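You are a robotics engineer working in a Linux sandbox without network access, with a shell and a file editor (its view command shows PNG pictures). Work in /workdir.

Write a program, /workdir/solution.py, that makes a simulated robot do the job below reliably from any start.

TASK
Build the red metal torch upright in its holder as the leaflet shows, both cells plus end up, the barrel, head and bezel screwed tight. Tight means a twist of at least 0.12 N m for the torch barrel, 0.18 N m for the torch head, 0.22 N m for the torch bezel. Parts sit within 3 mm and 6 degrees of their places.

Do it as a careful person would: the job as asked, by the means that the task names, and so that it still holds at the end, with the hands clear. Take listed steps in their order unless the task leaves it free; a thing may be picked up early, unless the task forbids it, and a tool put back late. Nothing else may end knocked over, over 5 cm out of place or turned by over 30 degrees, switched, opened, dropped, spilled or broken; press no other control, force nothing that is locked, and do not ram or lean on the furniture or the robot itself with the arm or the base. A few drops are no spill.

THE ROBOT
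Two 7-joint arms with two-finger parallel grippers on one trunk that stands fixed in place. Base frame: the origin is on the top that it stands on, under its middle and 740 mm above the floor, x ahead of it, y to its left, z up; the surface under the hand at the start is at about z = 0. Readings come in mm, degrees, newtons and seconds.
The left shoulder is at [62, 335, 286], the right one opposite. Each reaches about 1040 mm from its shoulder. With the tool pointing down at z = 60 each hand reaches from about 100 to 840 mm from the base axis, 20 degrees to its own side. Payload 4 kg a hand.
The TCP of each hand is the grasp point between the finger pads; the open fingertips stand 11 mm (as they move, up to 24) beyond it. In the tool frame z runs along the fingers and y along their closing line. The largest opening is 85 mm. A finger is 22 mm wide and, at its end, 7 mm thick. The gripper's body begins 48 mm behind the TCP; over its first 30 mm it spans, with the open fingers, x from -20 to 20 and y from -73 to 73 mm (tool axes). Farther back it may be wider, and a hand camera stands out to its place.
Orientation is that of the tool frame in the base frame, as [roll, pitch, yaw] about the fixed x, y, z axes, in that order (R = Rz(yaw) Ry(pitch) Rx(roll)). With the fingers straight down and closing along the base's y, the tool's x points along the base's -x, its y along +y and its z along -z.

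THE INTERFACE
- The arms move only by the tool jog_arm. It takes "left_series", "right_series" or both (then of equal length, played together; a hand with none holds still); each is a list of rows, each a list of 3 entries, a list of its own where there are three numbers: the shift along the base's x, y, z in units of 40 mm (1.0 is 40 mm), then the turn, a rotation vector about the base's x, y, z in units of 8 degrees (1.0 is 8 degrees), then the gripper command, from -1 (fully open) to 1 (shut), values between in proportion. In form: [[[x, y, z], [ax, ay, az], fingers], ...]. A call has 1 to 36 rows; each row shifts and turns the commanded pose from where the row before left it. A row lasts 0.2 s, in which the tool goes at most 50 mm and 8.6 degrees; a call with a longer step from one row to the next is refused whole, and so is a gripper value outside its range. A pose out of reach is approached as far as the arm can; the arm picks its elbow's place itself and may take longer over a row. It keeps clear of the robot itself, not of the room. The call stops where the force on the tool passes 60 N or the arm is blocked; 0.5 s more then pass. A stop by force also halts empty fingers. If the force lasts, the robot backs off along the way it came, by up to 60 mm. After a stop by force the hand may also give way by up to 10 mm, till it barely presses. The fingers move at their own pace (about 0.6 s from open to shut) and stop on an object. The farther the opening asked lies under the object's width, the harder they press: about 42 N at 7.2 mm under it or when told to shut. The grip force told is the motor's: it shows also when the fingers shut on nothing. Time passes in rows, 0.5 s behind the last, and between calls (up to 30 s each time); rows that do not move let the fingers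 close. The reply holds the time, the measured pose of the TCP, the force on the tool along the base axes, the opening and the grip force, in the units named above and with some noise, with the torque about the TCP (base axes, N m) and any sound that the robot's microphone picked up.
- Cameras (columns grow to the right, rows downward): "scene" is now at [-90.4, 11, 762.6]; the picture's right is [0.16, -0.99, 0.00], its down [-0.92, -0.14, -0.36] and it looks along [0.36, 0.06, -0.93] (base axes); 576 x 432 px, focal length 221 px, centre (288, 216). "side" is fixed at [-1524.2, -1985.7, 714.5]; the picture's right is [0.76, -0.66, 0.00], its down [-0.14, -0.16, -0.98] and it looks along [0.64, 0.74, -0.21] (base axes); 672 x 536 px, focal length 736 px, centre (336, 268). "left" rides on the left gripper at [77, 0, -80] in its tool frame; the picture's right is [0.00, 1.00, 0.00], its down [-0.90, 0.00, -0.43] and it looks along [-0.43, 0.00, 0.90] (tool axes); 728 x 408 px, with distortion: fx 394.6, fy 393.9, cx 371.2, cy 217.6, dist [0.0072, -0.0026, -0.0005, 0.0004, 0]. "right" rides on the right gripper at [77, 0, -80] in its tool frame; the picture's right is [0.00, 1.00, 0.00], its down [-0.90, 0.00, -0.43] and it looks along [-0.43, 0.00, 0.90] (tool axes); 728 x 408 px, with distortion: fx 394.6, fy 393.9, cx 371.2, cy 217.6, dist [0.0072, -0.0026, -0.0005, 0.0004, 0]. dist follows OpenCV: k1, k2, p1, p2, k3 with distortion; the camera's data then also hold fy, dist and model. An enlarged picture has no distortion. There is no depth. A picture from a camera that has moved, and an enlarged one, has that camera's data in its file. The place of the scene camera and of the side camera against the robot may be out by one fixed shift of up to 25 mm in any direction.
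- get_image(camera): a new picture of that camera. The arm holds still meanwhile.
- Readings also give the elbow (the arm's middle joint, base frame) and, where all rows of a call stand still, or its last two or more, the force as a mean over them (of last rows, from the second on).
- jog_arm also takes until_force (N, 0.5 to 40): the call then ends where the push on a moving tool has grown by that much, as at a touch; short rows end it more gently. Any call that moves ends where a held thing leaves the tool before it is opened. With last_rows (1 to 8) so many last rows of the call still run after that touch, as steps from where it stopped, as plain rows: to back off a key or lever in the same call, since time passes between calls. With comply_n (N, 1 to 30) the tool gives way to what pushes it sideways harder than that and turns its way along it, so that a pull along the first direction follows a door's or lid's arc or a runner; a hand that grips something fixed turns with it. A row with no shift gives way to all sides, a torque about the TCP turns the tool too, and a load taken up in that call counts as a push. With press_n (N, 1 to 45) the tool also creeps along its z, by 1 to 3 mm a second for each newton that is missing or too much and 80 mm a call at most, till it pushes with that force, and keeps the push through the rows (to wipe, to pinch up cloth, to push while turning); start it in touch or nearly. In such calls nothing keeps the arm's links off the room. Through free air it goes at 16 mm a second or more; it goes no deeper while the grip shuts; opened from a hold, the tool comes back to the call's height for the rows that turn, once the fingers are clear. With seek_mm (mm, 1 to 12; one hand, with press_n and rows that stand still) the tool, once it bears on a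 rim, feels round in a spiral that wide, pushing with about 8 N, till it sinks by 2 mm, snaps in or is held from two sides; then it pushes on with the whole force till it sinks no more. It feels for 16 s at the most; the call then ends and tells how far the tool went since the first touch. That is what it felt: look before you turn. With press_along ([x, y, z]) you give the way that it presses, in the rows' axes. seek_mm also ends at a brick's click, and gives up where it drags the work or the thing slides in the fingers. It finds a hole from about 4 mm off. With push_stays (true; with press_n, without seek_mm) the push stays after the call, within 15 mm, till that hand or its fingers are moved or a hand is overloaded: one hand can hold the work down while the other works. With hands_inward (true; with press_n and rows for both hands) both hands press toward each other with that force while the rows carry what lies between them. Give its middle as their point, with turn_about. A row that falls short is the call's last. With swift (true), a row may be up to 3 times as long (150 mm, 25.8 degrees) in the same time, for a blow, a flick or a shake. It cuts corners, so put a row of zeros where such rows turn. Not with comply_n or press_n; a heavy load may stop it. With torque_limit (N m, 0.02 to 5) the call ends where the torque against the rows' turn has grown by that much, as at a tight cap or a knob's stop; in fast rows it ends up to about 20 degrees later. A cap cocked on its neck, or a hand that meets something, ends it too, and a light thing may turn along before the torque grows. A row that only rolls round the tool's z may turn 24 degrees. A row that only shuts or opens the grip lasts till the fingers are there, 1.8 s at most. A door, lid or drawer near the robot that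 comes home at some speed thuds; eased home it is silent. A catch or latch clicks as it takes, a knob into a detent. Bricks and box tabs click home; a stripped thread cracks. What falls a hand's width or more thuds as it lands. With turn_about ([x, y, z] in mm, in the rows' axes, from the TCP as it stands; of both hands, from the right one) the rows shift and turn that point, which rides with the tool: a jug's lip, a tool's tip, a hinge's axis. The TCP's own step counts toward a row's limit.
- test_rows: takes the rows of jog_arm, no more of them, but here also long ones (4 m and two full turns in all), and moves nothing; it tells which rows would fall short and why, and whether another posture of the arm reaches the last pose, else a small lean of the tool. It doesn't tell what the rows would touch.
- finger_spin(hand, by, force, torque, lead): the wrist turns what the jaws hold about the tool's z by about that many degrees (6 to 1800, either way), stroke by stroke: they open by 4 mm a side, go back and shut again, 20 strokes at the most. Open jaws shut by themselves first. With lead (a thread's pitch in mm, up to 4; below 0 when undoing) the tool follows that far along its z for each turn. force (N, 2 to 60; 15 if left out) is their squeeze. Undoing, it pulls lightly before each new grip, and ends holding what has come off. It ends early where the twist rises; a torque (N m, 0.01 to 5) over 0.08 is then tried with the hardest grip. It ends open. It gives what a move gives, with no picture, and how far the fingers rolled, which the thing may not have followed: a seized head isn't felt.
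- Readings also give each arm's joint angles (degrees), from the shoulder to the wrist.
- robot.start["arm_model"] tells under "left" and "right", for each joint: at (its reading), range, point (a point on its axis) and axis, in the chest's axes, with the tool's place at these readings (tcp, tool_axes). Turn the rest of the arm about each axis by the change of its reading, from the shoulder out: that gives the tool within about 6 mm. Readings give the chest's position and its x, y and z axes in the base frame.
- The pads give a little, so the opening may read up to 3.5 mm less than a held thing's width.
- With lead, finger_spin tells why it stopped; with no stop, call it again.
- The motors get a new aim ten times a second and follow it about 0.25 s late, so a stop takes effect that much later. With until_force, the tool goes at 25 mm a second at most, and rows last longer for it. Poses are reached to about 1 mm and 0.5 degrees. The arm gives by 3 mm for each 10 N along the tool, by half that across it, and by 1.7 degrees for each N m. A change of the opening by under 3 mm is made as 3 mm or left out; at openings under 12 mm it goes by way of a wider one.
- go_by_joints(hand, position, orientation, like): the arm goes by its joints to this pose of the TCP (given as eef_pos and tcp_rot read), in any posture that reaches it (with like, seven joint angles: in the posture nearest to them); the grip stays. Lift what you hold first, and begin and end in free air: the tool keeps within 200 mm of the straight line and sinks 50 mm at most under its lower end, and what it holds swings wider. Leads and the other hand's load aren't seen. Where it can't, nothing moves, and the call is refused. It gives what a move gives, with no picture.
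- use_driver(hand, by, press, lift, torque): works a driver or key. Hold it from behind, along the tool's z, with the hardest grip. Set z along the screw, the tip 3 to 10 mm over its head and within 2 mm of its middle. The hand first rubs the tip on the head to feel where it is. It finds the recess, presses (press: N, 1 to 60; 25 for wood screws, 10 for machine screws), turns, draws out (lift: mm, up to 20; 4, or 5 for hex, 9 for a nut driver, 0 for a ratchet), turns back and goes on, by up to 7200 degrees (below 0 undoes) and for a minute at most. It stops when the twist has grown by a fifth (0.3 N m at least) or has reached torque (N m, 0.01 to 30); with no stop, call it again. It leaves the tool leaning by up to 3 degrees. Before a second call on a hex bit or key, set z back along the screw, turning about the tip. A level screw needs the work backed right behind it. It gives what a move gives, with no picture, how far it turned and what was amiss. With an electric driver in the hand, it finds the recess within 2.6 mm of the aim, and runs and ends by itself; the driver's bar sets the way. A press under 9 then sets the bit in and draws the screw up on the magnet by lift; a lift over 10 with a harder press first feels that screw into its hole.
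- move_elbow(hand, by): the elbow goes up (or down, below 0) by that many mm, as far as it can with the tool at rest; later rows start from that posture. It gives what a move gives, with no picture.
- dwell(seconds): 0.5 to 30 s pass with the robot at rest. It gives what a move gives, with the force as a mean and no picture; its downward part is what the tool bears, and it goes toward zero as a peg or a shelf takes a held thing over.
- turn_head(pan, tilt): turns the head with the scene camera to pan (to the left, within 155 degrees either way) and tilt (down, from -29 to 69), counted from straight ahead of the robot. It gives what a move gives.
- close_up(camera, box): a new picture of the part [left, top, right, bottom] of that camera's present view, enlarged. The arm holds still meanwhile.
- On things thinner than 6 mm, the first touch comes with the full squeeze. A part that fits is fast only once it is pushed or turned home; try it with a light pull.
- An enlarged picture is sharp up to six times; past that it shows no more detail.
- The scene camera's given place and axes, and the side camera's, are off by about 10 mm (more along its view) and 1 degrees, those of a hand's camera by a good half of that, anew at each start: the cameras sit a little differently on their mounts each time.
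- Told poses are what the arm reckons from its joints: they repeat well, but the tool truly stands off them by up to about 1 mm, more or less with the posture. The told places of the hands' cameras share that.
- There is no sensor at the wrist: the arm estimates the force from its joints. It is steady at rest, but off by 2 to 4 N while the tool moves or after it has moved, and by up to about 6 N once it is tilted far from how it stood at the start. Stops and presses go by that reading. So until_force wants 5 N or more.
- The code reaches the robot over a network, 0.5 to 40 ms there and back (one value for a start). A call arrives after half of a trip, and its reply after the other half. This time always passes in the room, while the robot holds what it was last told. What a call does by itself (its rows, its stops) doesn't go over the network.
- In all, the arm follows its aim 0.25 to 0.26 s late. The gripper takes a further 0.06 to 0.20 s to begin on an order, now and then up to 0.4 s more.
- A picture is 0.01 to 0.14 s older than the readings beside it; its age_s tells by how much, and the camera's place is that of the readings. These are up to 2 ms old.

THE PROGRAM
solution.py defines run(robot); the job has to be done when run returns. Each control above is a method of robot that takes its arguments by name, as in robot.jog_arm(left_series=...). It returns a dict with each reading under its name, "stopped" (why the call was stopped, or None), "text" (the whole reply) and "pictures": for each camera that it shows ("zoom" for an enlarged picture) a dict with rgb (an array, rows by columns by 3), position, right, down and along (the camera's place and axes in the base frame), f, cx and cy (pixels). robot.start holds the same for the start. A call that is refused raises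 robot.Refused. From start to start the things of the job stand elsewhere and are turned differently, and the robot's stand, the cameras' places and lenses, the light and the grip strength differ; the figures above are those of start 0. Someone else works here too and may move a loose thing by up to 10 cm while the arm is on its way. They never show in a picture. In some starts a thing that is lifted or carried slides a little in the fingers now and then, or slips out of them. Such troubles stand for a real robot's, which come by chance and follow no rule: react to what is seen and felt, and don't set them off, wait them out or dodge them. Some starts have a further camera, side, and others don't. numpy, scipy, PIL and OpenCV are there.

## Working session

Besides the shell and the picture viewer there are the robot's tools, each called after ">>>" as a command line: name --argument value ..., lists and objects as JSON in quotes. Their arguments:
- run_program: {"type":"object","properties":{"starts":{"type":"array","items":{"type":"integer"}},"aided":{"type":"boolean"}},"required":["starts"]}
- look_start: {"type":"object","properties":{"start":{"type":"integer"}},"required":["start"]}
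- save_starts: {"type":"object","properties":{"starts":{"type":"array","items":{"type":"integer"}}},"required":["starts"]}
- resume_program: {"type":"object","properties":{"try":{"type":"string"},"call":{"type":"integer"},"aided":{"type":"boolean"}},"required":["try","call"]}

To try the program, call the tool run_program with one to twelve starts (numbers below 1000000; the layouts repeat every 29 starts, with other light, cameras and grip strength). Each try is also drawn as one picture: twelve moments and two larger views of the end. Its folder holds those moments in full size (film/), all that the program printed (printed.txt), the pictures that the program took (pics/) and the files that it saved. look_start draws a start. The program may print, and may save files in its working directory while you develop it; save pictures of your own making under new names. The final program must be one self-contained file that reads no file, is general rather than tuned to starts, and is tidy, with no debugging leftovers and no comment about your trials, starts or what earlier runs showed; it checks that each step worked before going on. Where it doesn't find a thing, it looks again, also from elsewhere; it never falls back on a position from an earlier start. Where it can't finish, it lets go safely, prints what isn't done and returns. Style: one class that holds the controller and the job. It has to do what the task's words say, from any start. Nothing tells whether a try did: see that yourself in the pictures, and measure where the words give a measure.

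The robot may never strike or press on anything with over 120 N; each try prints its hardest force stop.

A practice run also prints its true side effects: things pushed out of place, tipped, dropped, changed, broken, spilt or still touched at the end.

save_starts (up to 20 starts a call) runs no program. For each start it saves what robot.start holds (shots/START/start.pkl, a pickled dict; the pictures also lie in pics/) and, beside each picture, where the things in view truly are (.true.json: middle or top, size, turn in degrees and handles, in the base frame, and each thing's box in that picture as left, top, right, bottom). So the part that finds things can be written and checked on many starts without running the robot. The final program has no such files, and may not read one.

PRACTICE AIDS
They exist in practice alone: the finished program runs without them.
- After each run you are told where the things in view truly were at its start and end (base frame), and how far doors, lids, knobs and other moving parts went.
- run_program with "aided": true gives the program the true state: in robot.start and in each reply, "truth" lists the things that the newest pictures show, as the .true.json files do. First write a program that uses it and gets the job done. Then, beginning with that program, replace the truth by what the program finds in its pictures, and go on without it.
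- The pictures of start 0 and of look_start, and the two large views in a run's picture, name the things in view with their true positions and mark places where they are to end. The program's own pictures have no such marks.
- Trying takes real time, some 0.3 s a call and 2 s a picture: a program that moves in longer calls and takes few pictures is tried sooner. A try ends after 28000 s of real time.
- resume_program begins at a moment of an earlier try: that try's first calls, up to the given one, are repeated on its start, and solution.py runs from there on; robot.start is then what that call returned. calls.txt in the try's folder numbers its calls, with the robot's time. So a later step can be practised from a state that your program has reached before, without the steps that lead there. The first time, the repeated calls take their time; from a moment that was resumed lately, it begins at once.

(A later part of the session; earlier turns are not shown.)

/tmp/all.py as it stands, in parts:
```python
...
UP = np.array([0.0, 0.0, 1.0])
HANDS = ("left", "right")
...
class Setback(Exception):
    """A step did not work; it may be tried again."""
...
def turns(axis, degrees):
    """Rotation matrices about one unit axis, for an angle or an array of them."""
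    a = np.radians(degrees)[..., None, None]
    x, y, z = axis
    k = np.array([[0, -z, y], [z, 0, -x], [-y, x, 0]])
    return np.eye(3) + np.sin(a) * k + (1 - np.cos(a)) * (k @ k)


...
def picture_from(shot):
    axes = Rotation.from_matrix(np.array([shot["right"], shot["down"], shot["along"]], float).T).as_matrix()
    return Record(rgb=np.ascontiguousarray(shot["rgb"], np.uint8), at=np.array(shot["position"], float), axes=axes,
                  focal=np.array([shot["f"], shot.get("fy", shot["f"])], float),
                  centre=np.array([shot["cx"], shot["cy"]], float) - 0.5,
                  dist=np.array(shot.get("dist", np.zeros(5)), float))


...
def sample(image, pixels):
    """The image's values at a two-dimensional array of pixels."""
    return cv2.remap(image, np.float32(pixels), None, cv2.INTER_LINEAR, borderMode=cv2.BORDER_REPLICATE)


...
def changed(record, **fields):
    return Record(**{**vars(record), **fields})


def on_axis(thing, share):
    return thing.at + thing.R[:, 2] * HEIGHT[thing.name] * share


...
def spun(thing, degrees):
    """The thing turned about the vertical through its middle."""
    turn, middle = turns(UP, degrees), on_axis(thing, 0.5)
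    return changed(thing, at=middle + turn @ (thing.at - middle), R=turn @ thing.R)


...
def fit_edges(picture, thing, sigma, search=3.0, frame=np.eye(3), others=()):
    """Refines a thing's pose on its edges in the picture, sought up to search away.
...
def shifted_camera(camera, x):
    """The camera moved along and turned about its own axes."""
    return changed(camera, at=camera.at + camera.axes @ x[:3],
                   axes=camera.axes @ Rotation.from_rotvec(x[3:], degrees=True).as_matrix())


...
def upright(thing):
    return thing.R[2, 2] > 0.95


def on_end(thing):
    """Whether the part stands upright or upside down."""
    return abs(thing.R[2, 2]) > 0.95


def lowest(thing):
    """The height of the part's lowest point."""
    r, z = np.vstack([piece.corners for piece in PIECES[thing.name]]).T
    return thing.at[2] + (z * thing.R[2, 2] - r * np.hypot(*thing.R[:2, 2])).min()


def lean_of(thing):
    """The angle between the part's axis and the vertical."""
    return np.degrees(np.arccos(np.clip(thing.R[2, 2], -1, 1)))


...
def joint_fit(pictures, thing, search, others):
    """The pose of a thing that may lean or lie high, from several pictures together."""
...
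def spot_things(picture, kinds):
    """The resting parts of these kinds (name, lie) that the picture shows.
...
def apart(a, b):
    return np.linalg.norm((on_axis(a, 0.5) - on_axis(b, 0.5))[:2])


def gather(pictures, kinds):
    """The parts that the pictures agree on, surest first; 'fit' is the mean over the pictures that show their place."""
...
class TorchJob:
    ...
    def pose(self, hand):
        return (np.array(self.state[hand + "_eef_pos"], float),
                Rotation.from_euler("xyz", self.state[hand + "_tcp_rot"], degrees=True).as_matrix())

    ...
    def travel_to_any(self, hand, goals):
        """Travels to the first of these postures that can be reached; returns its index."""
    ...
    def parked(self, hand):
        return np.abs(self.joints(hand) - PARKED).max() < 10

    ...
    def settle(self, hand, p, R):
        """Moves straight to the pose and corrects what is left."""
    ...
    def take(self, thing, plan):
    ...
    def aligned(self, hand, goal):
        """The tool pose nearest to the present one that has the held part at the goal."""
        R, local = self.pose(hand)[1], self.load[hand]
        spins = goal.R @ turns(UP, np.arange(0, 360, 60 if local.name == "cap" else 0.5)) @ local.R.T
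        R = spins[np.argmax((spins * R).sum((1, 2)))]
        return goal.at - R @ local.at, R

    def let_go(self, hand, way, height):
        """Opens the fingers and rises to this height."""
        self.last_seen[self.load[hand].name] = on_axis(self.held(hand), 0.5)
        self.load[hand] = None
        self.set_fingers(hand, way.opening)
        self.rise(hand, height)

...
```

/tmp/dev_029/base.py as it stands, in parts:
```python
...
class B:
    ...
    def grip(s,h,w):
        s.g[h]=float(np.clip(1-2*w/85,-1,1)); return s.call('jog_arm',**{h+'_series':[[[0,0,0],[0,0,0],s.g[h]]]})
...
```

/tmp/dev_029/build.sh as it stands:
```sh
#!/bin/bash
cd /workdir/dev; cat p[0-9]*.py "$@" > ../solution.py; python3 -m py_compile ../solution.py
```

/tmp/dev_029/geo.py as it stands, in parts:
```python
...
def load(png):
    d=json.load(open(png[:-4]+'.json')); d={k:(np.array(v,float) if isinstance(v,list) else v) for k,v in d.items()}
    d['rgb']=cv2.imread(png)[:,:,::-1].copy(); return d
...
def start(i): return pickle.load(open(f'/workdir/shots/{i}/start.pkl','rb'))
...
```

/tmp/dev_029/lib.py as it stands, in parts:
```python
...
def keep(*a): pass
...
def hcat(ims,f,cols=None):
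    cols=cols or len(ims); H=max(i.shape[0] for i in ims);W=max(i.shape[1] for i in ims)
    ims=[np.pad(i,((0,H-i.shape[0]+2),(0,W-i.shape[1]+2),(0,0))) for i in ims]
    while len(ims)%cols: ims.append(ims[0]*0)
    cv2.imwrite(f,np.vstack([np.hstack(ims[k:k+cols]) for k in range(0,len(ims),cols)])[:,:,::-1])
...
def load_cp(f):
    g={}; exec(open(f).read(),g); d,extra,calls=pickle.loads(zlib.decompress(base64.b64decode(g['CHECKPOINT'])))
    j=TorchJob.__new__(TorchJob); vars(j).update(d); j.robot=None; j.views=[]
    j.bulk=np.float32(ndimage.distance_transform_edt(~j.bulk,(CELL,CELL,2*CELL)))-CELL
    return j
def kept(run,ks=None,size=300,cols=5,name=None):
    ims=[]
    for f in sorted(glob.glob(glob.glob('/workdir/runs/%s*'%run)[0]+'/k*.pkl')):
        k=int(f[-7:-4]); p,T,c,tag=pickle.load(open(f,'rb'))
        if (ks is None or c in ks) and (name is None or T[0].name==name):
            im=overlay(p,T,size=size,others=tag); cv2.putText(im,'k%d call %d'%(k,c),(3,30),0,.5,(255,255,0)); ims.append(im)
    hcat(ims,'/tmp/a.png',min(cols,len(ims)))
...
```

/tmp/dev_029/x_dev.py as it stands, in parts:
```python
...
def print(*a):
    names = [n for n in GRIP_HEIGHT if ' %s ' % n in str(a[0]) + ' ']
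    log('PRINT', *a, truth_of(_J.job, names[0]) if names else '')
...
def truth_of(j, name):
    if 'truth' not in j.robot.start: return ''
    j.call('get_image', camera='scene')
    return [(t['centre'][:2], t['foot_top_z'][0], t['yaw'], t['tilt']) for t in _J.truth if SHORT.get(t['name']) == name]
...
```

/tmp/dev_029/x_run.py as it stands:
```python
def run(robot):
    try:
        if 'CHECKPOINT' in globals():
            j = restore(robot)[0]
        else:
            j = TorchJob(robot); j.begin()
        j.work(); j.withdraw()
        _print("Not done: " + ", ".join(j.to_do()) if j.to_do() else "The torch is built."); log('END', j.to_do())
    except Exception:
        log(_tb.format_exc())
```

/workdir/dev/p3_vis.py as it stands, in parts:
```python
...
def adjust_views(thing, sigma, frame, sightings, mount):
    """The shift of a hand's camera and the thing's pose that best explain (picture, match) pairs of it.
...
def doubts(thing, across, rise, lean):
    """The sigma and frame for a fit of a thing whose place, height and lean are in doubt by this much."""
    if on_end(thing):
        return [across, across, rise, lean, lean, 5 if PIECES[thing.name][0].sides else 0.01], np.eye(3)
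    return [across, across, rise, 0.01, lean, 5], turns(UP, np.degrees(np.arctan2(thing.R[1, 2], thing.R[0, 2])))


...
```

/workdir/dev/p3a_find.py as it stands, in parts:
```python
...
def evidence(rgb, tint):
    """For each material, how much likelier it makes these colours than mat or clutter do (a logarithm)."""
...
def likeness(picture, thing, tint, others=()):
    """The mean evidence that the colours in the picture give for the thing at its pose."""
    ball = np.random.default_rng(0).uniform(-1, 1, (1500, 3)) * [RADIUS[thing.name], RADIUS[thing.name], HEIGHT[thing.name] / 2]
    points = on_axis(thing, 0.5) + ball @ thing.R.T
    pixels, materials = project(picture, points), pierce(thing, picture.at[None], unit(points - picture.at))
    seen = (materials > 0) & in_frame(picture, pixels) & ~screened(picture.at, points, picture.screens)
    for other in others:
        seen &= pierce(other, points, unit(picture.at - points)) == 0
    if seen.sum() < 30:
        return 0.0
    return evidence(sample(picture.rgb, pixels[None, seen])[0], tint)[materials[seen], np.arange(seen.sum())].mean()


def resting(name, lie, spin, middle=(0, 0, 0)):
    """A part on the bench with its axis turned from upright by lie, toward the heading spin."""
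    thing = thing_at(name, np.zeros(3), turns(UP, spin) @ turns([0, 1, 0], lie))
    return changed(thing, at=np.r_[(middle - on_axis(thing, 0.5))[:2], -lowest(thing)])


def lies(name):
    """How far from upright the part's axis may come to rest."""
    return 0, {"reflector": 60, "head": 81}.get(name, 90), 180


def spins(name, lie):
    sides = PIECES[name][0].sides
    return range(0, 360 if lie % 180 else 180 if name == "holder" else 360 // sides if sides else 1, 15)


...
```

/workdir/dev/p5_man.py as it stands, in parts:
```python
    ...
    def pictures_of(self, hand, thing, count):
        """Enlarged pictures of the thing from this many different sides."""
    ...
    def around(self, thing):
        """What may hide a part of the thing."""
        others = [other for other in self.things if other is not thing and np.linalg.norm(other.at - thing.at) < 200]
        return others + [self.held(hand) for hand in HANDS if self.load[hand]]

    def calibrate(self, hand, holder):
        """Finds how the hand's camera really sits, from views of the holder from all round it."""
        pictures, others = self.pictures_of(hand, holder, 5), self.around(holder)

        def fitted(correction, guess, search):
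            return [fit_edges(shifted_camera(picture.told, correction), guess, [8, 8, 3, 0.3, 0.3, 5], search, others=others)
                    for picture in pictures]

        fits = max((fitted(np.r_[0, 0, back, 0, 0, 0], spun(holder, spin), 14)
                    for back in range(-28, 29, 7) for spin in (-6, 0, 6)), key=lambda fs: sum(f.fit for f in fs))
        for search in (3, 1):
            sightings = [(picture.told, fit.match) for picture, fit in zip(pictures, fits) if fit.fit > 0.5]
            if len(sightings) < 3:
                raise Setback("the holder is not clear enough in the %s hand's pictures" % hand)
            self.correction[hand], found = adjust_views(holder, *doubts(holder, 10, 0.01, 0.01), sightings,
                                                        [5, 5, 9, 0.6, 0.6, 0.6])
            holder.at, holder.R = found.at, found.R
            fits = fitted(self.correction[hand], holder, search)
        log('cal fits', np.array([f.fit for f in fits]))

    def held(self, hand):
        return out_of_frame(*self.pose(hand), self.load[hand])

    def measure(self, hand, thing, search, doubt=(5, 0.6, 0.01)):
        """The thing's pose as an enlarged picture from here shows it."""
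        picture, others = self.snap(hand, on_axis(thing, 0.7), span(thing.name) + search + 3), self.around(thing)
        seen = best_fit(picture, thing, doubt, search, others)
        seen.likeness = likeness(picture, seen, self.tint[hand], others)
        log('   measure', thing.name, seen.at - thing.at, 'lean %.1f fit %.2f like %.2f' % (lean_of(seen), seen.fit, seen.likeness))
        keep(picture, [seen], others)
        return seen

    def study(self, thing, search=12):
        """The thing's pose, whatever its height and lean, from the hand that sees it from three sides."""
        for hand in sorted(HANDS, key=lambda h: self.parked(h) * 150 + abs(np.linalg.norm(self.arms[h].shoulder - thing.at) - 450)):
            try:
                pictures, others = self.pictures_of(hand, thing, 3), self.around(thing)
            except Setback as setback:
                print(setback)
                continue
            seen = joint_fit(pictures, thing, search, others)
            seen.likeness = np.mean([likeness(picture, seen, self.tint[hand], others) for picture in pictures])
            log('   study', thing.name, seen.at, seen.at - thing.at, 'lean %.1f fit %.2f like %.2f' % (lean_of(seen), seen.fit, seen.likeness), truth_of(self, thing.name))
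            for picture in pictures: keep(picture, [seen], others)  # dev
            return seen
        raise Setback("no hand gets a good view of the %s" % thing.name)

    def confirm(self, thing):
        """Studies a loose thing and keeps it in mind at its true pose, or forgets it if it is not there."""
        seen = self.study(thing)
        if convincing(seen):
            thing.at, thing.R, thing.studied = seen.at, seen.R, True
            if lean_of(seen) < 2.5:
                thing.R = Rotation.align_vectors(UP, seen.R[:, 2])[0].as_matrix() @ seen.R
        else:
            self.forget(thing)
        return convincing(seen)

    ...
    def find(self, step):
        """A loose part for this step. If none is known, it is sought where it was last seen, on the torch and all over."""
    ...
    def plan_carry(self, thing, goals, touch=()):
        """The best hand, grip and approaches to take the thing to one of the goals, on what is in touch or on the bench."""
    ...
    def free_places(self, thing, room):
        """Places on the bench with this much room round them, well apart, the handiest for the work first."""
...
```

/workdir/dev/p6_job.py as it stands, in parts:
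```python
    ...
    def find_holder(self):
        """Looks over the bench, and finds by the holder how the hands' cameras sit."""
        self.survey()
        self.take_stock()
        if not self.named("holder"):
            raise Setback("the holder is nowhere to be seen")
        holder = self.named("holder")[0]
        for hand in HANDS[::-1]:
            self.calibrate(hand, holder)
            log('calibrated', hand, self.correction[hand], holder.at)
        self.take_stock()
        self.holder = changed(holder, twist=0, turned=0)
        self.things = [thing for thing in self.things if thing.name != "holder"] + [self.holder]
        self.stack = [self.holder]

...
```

View /tmp/a.png

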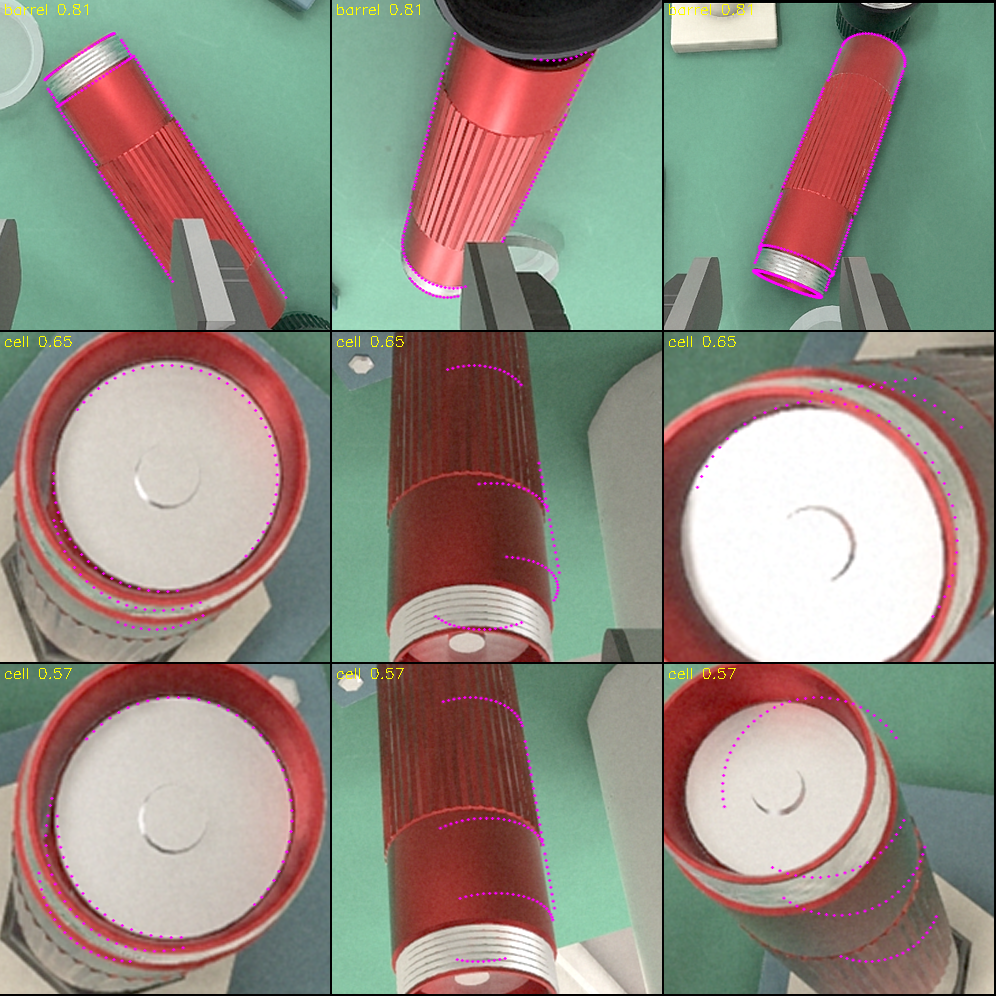

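```bash
cd /workdir; for d in runs/02[489]*; do echo -n "${d:5} "; grep "cal fits\|calibrated" $d/log.txt | sed 's/^\[[0-9 ]*\] //; s/cal fits//; s/calibrated//; s/  */ /g' | tr '\n' ' ' | cut -c1-250; echo; done | grep -v '^$' | tail -26
```

```text
024_start52  [0.92 0.8 0.75 0.87 0.78]  right [ 0.82 0.07 3.58 0.08 -0.32 -0.05] [ 175.43 -329.04 0. ]  [0.84 0.75 0.83 0.8 0.84]  left [-6.45 2.34 10.21 0.47 -0.43 -0.14] [ 175.31 -330.34 0. ] 
024_start56  [0.76 0.95 0.81 0.87 0.85]  right [ 4.52 2.17 6.58 -0.11 0.19 0.19] [176.78 280.2 0. ]  [0.89 0.87 0.78 0.88 0.81]  left [-1.31 3.11 -4.59 -0.21 -0.13 0.35] [174.31 280.67 0. ] 
028_start32  [0.85 0.92 0.86 0.83 0.87]  right [4.15 0.95 8.75 0.25 0.34 0.36] [173.81 -20.2 0. ]  [0.69 0.85 0.81 0.85 0.79]  left [ 6.24 -2.59 -0.82 0.04 -0.07 -0.15] [175.69 -19.1 0. ] 
028_start34  [0.84 0.88 0.82 0.74 0.88]  right [ 4.11 -2.78 4.13 0.13 -0.13 0.14] [174.52 -19.49 0. ]  [0.8 0.92 0.88 0.9 0.78]  left [-3.71 4.56 8.24 -0.04 -0.05 0.14] [174.92 -20.92 0. ] 
028_start36  [0.88 0.95 0.91 0.87 0.88]  right [-0.35 3.38 14.65 -0.26 -0.64 0.36] [173.97 79.28 0. ]  [0.87 0.93 0.85 0.85 0.83]  left [-0.53 4.47 3.04 0.23 -0.44 0.43] [175.39 79.97 0. ] 
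028_start41  [0.84 0.85 0.84 0.87 0.91]  right [0.27 3.54 0.94 0.67 0.25 0.35] [175.49 378.49 -0. ]  [0.81 0.84 0.89 0.89 0.74]  left [-3.05 -0.52 -5.15 0.05 -0.27 0.15] [175.18 380.71 0. ] 
028_start57  [0.82 0.93 0.82 0.82 0.81]  right [ 3.9 -5.59 13.93 0.01 -0.24 0.2 ] [176.4 79.73 0. ]  [0.8 0.87 0.79 0.87 0.88]  left [ 5.01 2.24 -1.66 -0.07 0.32 -0.43] [174.42 79.69 0. ] 
028_start58  [0.84 0.88 0.8 0.75 0.81]  right [ 1.39 -2.92 -7.1 0.56 0.14 0.47] [176.23 -20.85 0. ]  [0.73 0.92 0.76 0.85 0.9 ]  left [-1.34 1.5 -4.89 -0.21 0.3 -0.23] [174.74 -19.51 0. ] 
028_start59  [0.85 0.89 0.86 0.86 0.8 ]  right [-1.71 0.34 -3.73 -0.26 0.53 0.35] [126.68 -20.8 0. ]  [0.71 0.84 0.76 0.86 0.84]  left [ 1.29 -0.06 -0.12 0.11 -0.07 -0.16] [125.06 -19.2 0. ] 
028_start62  [0.82 0.89 0.74 0.8 0.79]  right [ 4.27 2.38 -2.49 0.45 -0.52 -0.29] [123.51 30.14 0. ]  [0.79 0.95 0.78 0.87 0.79]  left [-2.82 9.5 7.56 0.02 -0.36 0.04] [125.19 30.07 0. ] 
028_start63  [0.86 0.93 0.72 0.85 0.84]  right [ -3.9 -0.59 -11.4 -0.05 -0.58 -0.07] [173.87 -19.86 0. ]  [0.7 0.86 0.77 0.87 0.85]  left [ 0.13 2.26 5.08 0.39 -0.17 -0.03] [175.42 -20.54 0. ] 
028_start64  [0.81 0.9 0.83 0.83 0.82]  right [ 4.24 -4.7 0.17 -0.09 -0.63 -0.35] [176.05 81.08 0. ]  [0.87 0.97 0.86 0.85 0.81]  left [ 0.66 1.51 -0.31 0.55 0.27 0.52] [174.57 79.97 0. ] 
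028_start65  [0.85 0.91 0.8 0.86 0.81]  right [ 1.56 -3.4 9.28 0.16 -0.36 -0.02] [175.57 80.84 0. ]  [0.68 0.84 0.87 0.87 0.84]  left [-4.64 -2.95 3.8 0.38 -0.18 0.3 ] [174.47 79.74 0. ] 
028_start66  [0.83 0.87 0.82 0.83 0.85]  right [ 0.97 0.3 -6. 0.14 -0.14 0.19] [174.88 381.41 0. ]  [0.63 0.83 0.91 0.89 0.89]  left [ -3.11 2.74 -16. 0.51 -0.04 -0.29] [175.44 379.61 0. ] 
029_start61  [0.9 0.9 0.84 0.87 0.84]  right [-0.04 1.09 0.52 -0.54 0.22 -0.14] [176.37 -19.93 0. ]  [0.85 0.91 0.78 0.89 0.86]  left [ 0.49 0.39 7.01 0.05 0.05 -0.08] [174.77 -20.08 0. ] 
029_start65  [0.91 0.92 0.79 0.8 0.9 ]  right [ 1.4 -4.1 10.01 -0.11 -0.23 -0.28] [175.4 80.91 -0. ]  [0.87 0.94 0.85 0.81 0.83]  left [-5.4 -2.81 4.19 0.38 0.15 -0.14] [174.77 79.6 0. ] 
029_start66  [0.85 0.86 0.83 0.86 0.91]  right [ 1.04 0.42 -5.92 0.19 -0.12 0.25] [174.86 381.37 0. ]  [0.64 0.87 0.93 0.89 0.82]  left [ -3.02 2.75 -15.94 0.5 -0.09 -0.31] [175.38 379.69 0. ] 
029_start70  [0.86 0.88 0.85 0.83 0.79]  right [ 0.5 2.94 -9.12 0.12 0.2 0.38] [175.39 378.55 0. ]  [0.75 0.9 0.92 0.94 0.82]  left [-2.11 -2.44 5.6 0.4 0.14 0.05] [174.85 380.84 0. ] 
029_start72  [0.76 0.85 0.76 0.82 0.82]  right [ 2.31 1.75 1.06 0.43 0.04 -0.62] [ 173.59 -328.54 0. ]  [0.81 0.78 0.74 0.83 0.81]  left [-1.68 -5.39 17.72 0.5 -0.01 0.04] [ 175.04 -330.27 0. ] 
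029_start73  [0.82 0.9 0.8 0.73 0.78]  right [ 1.35 1.91 -13.27 -0.4 0.26 -0.02] [175.23 30.09 -0. ]  [0.82 0.86 0.88 0.91 0.86]  left [ 2.32 -3.06 -0.7 -0.02 0.02 0.68] [174.85 30.78 0. ] 
029_start75  [0.8 0.74 0.81 0.87 0.82]  right [-4.12 2.14 -2.86 0.91 0.35 0.19] [172.95 579.59 0. ]  [0.85 0.84 0.79 0.88 0.76]  left [ 3.36 1.53 -14.38 -0.35 -0.12 -0.73] [175.97 580.45 -0. ] 
029_start79  [0.87 0.82 0.82 0.75 0.78]  right [ 2. 3.84 -5.95 -0.25 0.42 0.43] [123.48 19.16 0. ]  [0.87 0.83 0.86 0.77 0.81]  left [ 1.9 -3.84 0.63 -0.18 -0.2 0.65] [125.29 20.27 0. ] 
029_start81  [0.87 0.79 0.75 0.81 0.84]  right [ 0.73 -1.09 -20.15 -0.01 -0.26 0.31] [ 175.06 -329.35 0. ]  [0.81 0.73 0.83 0.81 0.76]  left [ 7.92 -0.15 0.4 -0.26 0.06 -0.33] [ 175.4 -330.71 0. ] 
029_start84  [0.84 0.88 0.83 0.93 0.93]  right [ 2.74 -3. 4.55 0.63 -0.44 -0.56] [173.94 380.04 0. ]  [0.7 0.86 0.89 0.92 0.83]  left [ 4.15 3.27 2.42 0.17 -0.38 0.29] [175.28 380.02 0. ] 
029_start85  [0.87 0.88 0.78 0.88 0.81]  right [ 4.82 0.5 -4.74 -0.17 0.06 0.27] [174.14 279.53 0. ]  [0.92 0.9 0.86 0.9 0.86]  left [ 0.87 4.25 11.52 -0.19 -0.47 -0.06] [175.37 280.02 0. ] 
029_start95  [0.51 0.86 0.23 0.86 0.14]  right [-9.81 5.63 6.66 0.2 1.54 -1.1 ] [170.3 384.2 0. ]  [0.88 0.86 0.85 0.91 0.75]  left [ 2.09 -2.55 4.86 0.58 1.06 -0.24] [175.68 380.47 0. ] 
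```

```bash
cd /workdir; cat > /tmp/t7.py <<'E'
exec(open('/workdir/dev/lib.py').read())
import json
d='/workdir/runs/029_start95/pics/'
fs=sorted(glob.glob(d+'*zoom.png'))[:10]; print(fs)
ims=[cv2.resize(cv2.imread(f)[:,:,::-1],(330,186),interpolation=cv2.INTER_AREA) for f in fs[:5]]
hcat(ims,'/tmp/a.png',3)
for f in fs[:5]:
    J=json.load(open(f[:-3]+'json')); print({k:v for k,v in J.items() if k in('position','along','f')})
E
python3 /tmp/t7.py; sed -n 1,70p runs/029_start95/calls.txt | cut -c1-100 | grep -n "close_up"
```

```text
['/workdir/runs/029_start95/pics/051_zoom.png', '/workdir/runs/029_start95/pics/054_zoom.png', '/workdir/runs/029_start95/pics/060_zoom.png', '/workdir/runs/029_start95/pics/065_zoom.png', '/workdir/runs/029_start95/pics/068_zoom.png', '/workdir/runs/029_start95/pics/079_zoom.png', '/workdir/runs/029_start95/pics/082_zoom.png', '/workdir/runs/029_start95/pics/086_zoom.png', '/workdir/runs/029_start95/pics/089_zoom.png', '/workdir/runs/029_start95/pics/092_zoom.png']
{'position': [244.8, 431.2, 200.0], 'along': [-0.2645, -0.3246, -0.9081], 'f': 615.1}
{'position': [259.1, 243.9, 114.3], 'along': [-0.4836, 0.6522, -0.5838], 'f': 585.9}
{'position': [130.6, 423.1, 158.3], 'along': [0.2011, -0.0836, -0.9761], 'f': 446.6}
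{'position': [267.3, 354.9, 127.6], 'along': [-0.6238, 0.0707, -0.7783], 'f': 465.9}
{'position': [218.8, 362.2, 218.7], 'along': [0.0229, -0.0588, -0.998], 'f': 599.9}
41:41 88.0 s close_up
43:43 93.2 s close_up
48:48 105.7 s close_up
51:51 115.5 s close_up
53:53 122.6 s close_up
62:62 150.1 s close_up
64:64 156.8 s close_up
67:67 165.9 s close_up
69:69 175.2 s close_up
```

View /tmp/a.png

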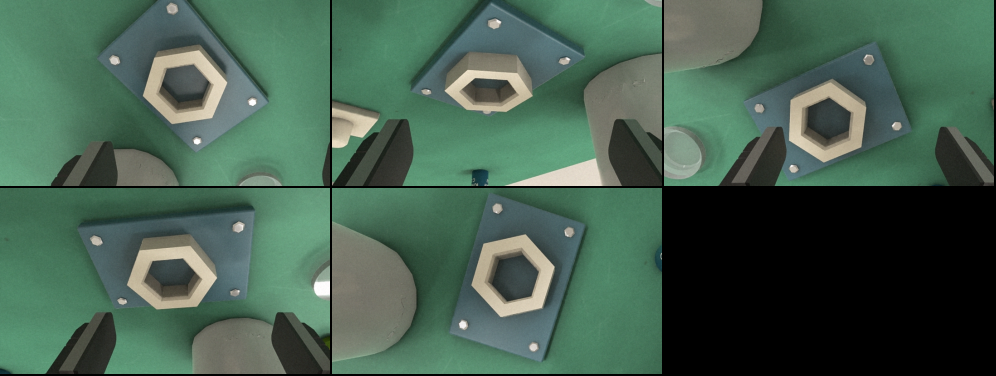

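```bash
cd /workdir; cat > /tmp/t8.py <<'E'
exec(open('/workdir/dev/lib.py').read())
import json
def pic(f,hand):
    J=json.load(open(f[:-3]+'json')); J['rgb']=cv2.imread(f)[:,:,::-1]
    t=changed(picture_from(J),hand=hand,screens=np.array([[0,0,-500,1.]])); return changed(t,told=t)
d='/workdir/runs/029_start95/pics/'
sv=[pic(f,f.split('_')[-1][:-4]) for f in sorted(glob.glob(d+'0[1-4]*[tT].png'))]
for p in sv:
    print(p.hand,[(t.at,round(np.degrees(np.arctan2(t.R[1,0],t.R[0,0]))),round(t.fit,2)) for t in spot_things(p,[('holder',0)])])
h=gather(sv,[('holder',0)])[0]; print(h.at,np.degrees(np.arctan2(h.R[1,0],h.R[0,0])))
P=[pic(f,'right') for f in sorted(glob.glob(d+'*zoom.png'))[:5]]
for back in range(-28,29,7):
    for spin in (-6,0,6):
        F=[fit_edges(shifted_camera(p,np.r_[0,0,back,0,0,0]),spun(h,spin),[8,8,3,.3,.3,5],14) for p in P]
        print(back,spin,np.array([f.fit for f in F]), end=' | ')
    print()
E
python3 /tmp/t8.py
```

```text
left [(array([170.1, 364.4,  -0. ]), 175, np.float64(0.85))]
left [(array([163.9, 389.1,  -0. ]), -3, np.float64(0.94))]
left [(array([164. , 390.1,  -0. ]), -179, np.float64(1.3))]
left [(array([157.8, 374.6,  -0. ]), 179, np.float64(1.16))]
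left [(array([ 41.9, 434.4,  -0. ]), 23, np.float64(0.1)), (array([ 71.9, 350.4,  -0. ]), 12, np.float64(0.07))]
right []
right []
right [(array([14.9,  7.8, -0. ]), 94, np.float64(0.08))]
right []
[161.86 384.54   0.  ] -179.1767005000985
-28 -6 [0.17 0.25 0.19 0.11 0.24] | -28 0 [0.19 0.28 0.29 0.19 0.37] | -28 6 [0.17 0.12 0.19 0.09 0.19] | 
-21 -6 [0.18 0.21 0.13 0.14 0.22] | -21 0 [0.24 0.24 0.25 0.22 0.3 ] | -21 6 [0.15 0.16 0.13 0.11 0.17] | 
-14 -6 [0.13 0.24 0.16 0.19 0.22] | -14 0 [0.23 0.28 0.22 0.23 0.26] | -14 6 [0.14 0.17 0.15 0.12 0.19] | 
-7 -6 [0.17 0.16 0.21 0.15 0.21] | -7 0 [0.32 0.22 0.37 0.18 0.38] | -7 6 [0.17 0.19 0.22 0.08 0.21] | 
0 -6 [0.2  0.25 0.79 0.23 0.67] | 0 0 [0.24 0.33 0.8  0.21 0.83] | 0 6 [0.14 0.21 0.25 0.12 0.26] | 
7 -6 [0.32 0.21 0.22 0.34 0.26] | 7 0 [0.47 0.64 0.36 0.33 0.51] | 7 6 [0.16 0.23 0.23 0.21 0.29] | 
14 -6 [0.21 0.85 0.22 0.84 0.16] | 14 0 [0.47 0.86 0.42 0.86 0.27] | 14 6 [0.17 0.86 0.12 0.24 0.18] | 
21 -6 [0.19 0.41 0.2  0.28 0.15] | 21 0 [0.31 0.9  0.31 0.34 0.17] | 21 6 [0.16 0.43 0.15 0.2  0.15] | 
28 -6 [0.18 0.21 0.18 0.16 0.1 ] | 28 0 [0.36 0.34 0.33 0.29 0.21] | 28 6 [0.15 0.2  0.14 0.12 0.13] | 
```

```bash
cd /workdir; python3 - <<'E'
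f='dev/p5_man.py'; s=open(f).read()
a=s.index("        def fitted(correction, guess, search):"); b=s.index("    def held(self, hand):")
s=s[:a]+'''        self.correction[hand], found = fit_mount(pictures, holder, others)
        holder.at, holder.R = found.at, found.R

'''+s[b:]
s=s.replace('''        pictures, others = self.pictures_of(hand, holder, 5), self.around(holder)

        self.correction[hand], found = fit_mount(pictures, holder, others)''','''        self.correction[hand], found = fit_mount(self.pictures_of(hand, holder, 5), holder, self.around(holder))''')
open(f,'w').write(s)
f='dev/p3_vis.py'; s=open(f).read()
s+='''

def fit_mount(pictures, holder, others):
    """The shift of a hand's camera and the holder's pose, from pictures of the holder from all round it."""
    def fitted(picture, shift, guess, search):
        return fit_edges(shifted_camera(picture.told, shift), guess, [15, 15, 3, 0.3, 0.3, 5], search, others=others)

    fits = [max((fitted(picture, np.r_[0, 0, back, 0, 0, 0], spun(holder, spin), 24)
                 for back in range(-28, 29, 7) for spin in (-6, 0, 6)), key=lambda fit: fit.fit) for picture in pictures]
    log('cal fits', np.array([f.fit for f in fits]))
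    for search in (10, 3, 1):
        sightings = [(picture.told, fit.match) for picture, fit in zip(pictures, fits) if fit.fit > 0.6]
        shift, holder = adjust_views(holder, *doubts(holder, 15, 0.01, 0.01), sightings, [6, 6, 10, 0.6, 0.6, 0.6])
        fits = [fitted(picture, shift, holder, search) for picture in pictures]
    log('cal fits', np.array([f.fit for f in fits]), np.array([apart(f, holder) for f in fits]))
    if sum(fit.fit > 0.6 and apart(fit, holder) < 2 for fit in fits) < 4:
        raise Setback("the holder is not clear enough in the %s hand's pictures" % pictures[0].hand)
    return shift, holder
'''
open(f,'w').write(s)
E
cat >> /tmp/t8.py <<'E'
E
python3 - <<'E'
s=open('/tmp/t8.py').read(); s=s[:s.index("for back in")]
s+='''
log=print
t0=time.time(); c,H=fit_mount(P,h,[]); print(c,H.at,time.time()-t0)
P=[pic(f,'left') for f in sorted(glob.glob(d+'*zoom.png'))[5:10]]
t0=time.time(); c,H=fit_mount(P,H,[]); print(c,H.at,time.time()-t0)
'''
open('/tmp/t8.py','w').write(s)
E
python3 /tmp/t8.py | tail -7
```

```text
[161.86 384.54   0.  ] -179.1767005000985
cal fits [0.85 0.89 0.78 0.87 0.86]
cal fits [0.88 0.87 0.81 0.87 0.87] [0.17 0.24 0.29 0.36 0.34]
[-4.81  1.44  3.61  0.12  0.33  0.07] [174.27 379.6    0.  ] 22.908715963363647
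cal fits [0.84 0.87 0.8  0.9  0.68]
cal fits [0.89 0.85 0.84 0.88 0.8 ] [0.52 0.22 0.19 0.8  0.37]
[ 1.92 -2.42  4.81  0.63  1.1  -0.18] [175.63 380.43   0.  ] 20.873388290405273
```

```bash
cd /workdir; python3 - <<'E'
def sub(f,a,b,n=1):
    s=open(f).read(); assert s.count(a)==n,(f,a,s.count(a)); open(f,'w').write(s.replace(a,b))
f='dev/p3a_find.py'
sub(f,'''    """The mean evidence that the colours in the picture give for the thing at its pose."""''',
'''    """The evidence that the picture's colours give for the thing at its pose: the mean, and one that favours small patches."""''')
sub(f,'''        return 0.0
    return evidence(sample(picture.rgb, pixels[None, seen])[0], tint)[materials[seen], np.arange(seen.sum())].mean()
''','''        return 0.0, 0.0
    materials = materials[seen]
    odds = evidence(sample(picture.rgb, pixels[None, seen])[0], tint)[materials, np.arange(len(materials))]
    return odds.mean(), np.average(odds, weights=np.bincount(materials)[materials] ** -0.6)
''')
sub(f,'''def spins(name, lie):''','''def end_for_end(thing):
    if on_end(thing):
        return changed(thing, at=on_axis(thing, 1), R=thing.R @ turns([0, 1, 0], 180))
    return spun(thing, 180)


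def spins(name, lie):''')
f='dev/p5_man.py'
sub(f,"seen.likeness = likeness(picture, seen, self.tint[hand], others)","seen.likeness = likeness(picture, seen, self.tint[hand], others)[0]")
s=open(f).read(); a=s.index("    def study(self"); b=s.index("    def confirm(self")
s=s[:a]+'''    def judge(self, pictures, guess, search, others):
        """The pose that the pictures show, sought from this guess, with a 'merit' to set against other guesses."""
        seen = joint_fit(pictures, guess, search, others)
        seen.likeness, patches = np.mean([likeness(picture, seen, self.tint[picture.hand], others) for picture in pictures], 0)
        seen.merit = seen.fit + 0.4 * patches - 0.08 * max(abs(lowest(seen) - lowest(guess)) - 2, 0)
        log('      guess %.0f -> lean %.0f low %.1f fit %.2f like %.2f patches %.2f merit %.2f' % (lean_of(guess), lean_of(seen), lowest(seen), seen.fit, seen.likeness, patches, seen.merit))
        return seen

    def study(self, thing, search=12):
        """The thing's pose, from the hand that sees it from three sides. On the bench it may be any way up."""
        for hand in sorted(HANDS, key=lambda h: self.parked(h) * 150 + abs(np.linalg.norm(self.arms[h].shoulder - thing.at) - 450)):
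            try:
                pictures = self.pictures_of(hand, thing, 3)
            except Setback as setback:
                print(setback)
                continue
            judge = functools.partial(self.judge, pictures, search=search, others=self.around(thing))
            found = [judge(thing)]
            if apart(thing, self.holder) > 15:
                found.append(judge(end_for_end(thing)))
                if not any(map(convincing, found)) and max(seen.likeness for seen in found) > 0:
                    found += [judge(resting(thing.name, lie, spin, on_axis(thing, 0.5)))
                              for lie in lies(thing.name) for spin in spins(thing.name, lie)[::2 if lie % 180 else 24]]
            seen = max(found, key=lambda seen: seen.merit)
            log('   study', thing.name, seen.at, seen.at - thing.at, 'lean %.1f fit %.2f like %.2f' % (lean_of(seen), seen.fit, seen.likeness), truth_of(self, thing.name))
            for picture in pictures: keep(picture, [seen], self.around(thing))  # dev
            return seen
        raise Setback("no hand gets a good view of the %s" % thing.name)

'''+s[b:]
open(f,'w').write(s)
sub(f,'''            if lean_of(seen) < 2.5:
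                thing.R = Rotation.align_vectors(UP, seen.R[:, 2])[0].as_matrix() @ seen.R''','''            if abs(lean_of(seen) - 90) > 87.5:
                thing.R = Rotation.align_vectors(UP * np.sign(seen.R[2, 2]), seen.R[:, 2])[0].as_matrix() @ seen.R''')
E
cat > dev/x_spill.py <<'E'

_advance = TorchJob.advance
def _spill(j, step, lie):
    name = step.name; thing = j.find(step)
    if not upright(thing): return
    places = j.free_places(thing, 55)[:2]
    plan = None
    for z in range(0, 150, 12):
        goals = [resting(name, lie, spin, place) for place in places for spin in range(0, 360, 60)]
        plan = j.plan_carry(thing, [changed(g, at=g.at + z * UP) for g in goals])
        if plan: break
    log('SPILL', name, lie, z, plan and (plan.hand, plan.grip.tilt))
    if not plan: return
    j.take(thing, plan); hand = plan.hand
    way = plan.puts[j.travel_to_any(hand, [w.q for w in plan.puts])]
    p, R = j.aligned(hand, plan.goal); j.settle(hand, p, R); j.let_go(hand, way, p[2] + 45)
    log('SPILT', truth_of(j, name))
def advance(j, step):
    rng = vars(_J).setdefault('rng', np.random.default_rng(int(abs(np.sum(j.robot.start['left_eef_pos']) + j.robot.start['pictures']['left']['rgb'].sum()))))
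    done = vars(_J).setdefault('spilt', {'barrel'})
    if step.name not in done:
        done.add(step.name)
        lie = 140 if step.name in ('lens', 'cell') else rng.choice([90, 140])
        if rng.random() < 0.7: _spill(j, step, lie)
    return _advance(j, step)
TorchJob.advance = advance
E
cat > /tmp/t9.py <<'E'
exec(open('/workdir/dev/lib.py').read())
def trio(run,c):
    d=glob.glob('/workdir/runs/%s*'%run)[0]
    fs=sorted(glob.glob(d+'/k*.pkl'),key=lambda f:int(f.split('/k')[-1][:-4]))
    return [k for k in (pickle.load(open(x,'rb')) for x in fs) if k[2]==c][:3]
log=print
for run,c in (('029_start84',114),('028_start36',215),('028_start66',687),('029_start65',253),('029_start72',113),('029_start79',805),('028_start63',161),('028_start64',189),('028_start64',482)):
    K=trio(run,c); j=load_cp(glob.glob('/workdir/runs/%s/cp_*.txt'%run)[0]); t=K[0][1][0]; t=changed(t,at=t.at-UP*lowest(t)); print(run,t.name)
    for g in (t,end_for_end(t)): j.judge([k[0] for k in K],g,12,K[0][3])
E
python3 /tmp/t9.py
```

```text
029_start84 barrel
      guess 89 -> lean 90 low -1.2 fit 0.85 like 1.79 patches 1.56 merit 1.47
      guess 89 -> lean 90 low -0.6 fit 0.86 like 1.82 patches 1.49 merit 1.46
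028_start36 barrel
      guess 90 -> lean 90 low -1.2 fit 0.70 like 1.71 patches 1.58 merit 1.33
      guess 90 -> lean 90 low -1.3 fit 0.75 like 1.60 patches 1.36 merit 1.29
028_start66 barrel
      guess 90 -> lean 90 low -0.5 fit 0.60 like 1.67 patches 1.30 merit 1.12
      guess 90 -> lean 90 low -1.4 fit 0.83 like 1.82 patches 1.68 merit 1.50
029_start65 barrel
      guess 91 -> lean 91 low -2.4 fit 0.60 like 1.85 patches 1.63 merit 1.22
      guess 91 -> lean 90 low -1.3 fit 0.59 like 1.71 patches 1.11 merit 1.03
029_start72 barrel
      guess 90 -> lean 90 low -1.8 fit 0.70 like 1.85 patches 1.72 merit 1.39
      guess 90 -> lean 91 low -0.6 fit 0.69 like 1.74 patches 1.08 merit 1.12
029_start79 lens
      guess 180 -> lean 180 low 4.8 fit 0.94 like 2.06 patches 2.06 merit 1.54
      guess 0 -> lean 0 low -0.2 fit 0.98 like 2.09 patches 2.09 merit 1.81
028_start63 barrel
      guess 2 -> lean 2 low -1.1 fit 0.50 like 0.34 patches 0.53 merit 0.72
      guess 178 -> lean 179 low -2.7 fit 0.53 like 0.09 patches -0.11 merit 0.42
028_start64 barrel
      guess 1 -> lean 0 low -0.3 fit 0.62 like 0.43 patches 0.65 merit 0.88
      guess 179 -> lean 180 low -3.0 fit 0.62 like 0.22 patches -0.03 merit 0.53
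028_start64 cell
      guess 0 -> lean 0 low -0.5 fit 0.74 like 1.33 patches 1.33 merit 1.28
      guess 180 -> lean 180 low -3.0 fit 0.72 like 1.10 patches 1.01 merit 1.04
```

```bash
cd /workdir; python3 - <<'E'
def sub(f,a,b,n=1):
    s=open(f).read(); assert s.count(a)==n,(f,a,s.count(a)); open(f,'w').write(s.replace(a,b))
f='dev/p5_man.py'
sub(f,"0.4 * patches - 0.08 * max(","0.4 * patches - 0.12 * max(")
sub(f,'''            found = [judge(thing)]
''','''            found = [judge(thing)]
            found[0].merit += 0.15
''')
E
dev/build.sh x_dev.py x_spill.py x_run.py; echo ok
```

```text
ok
```

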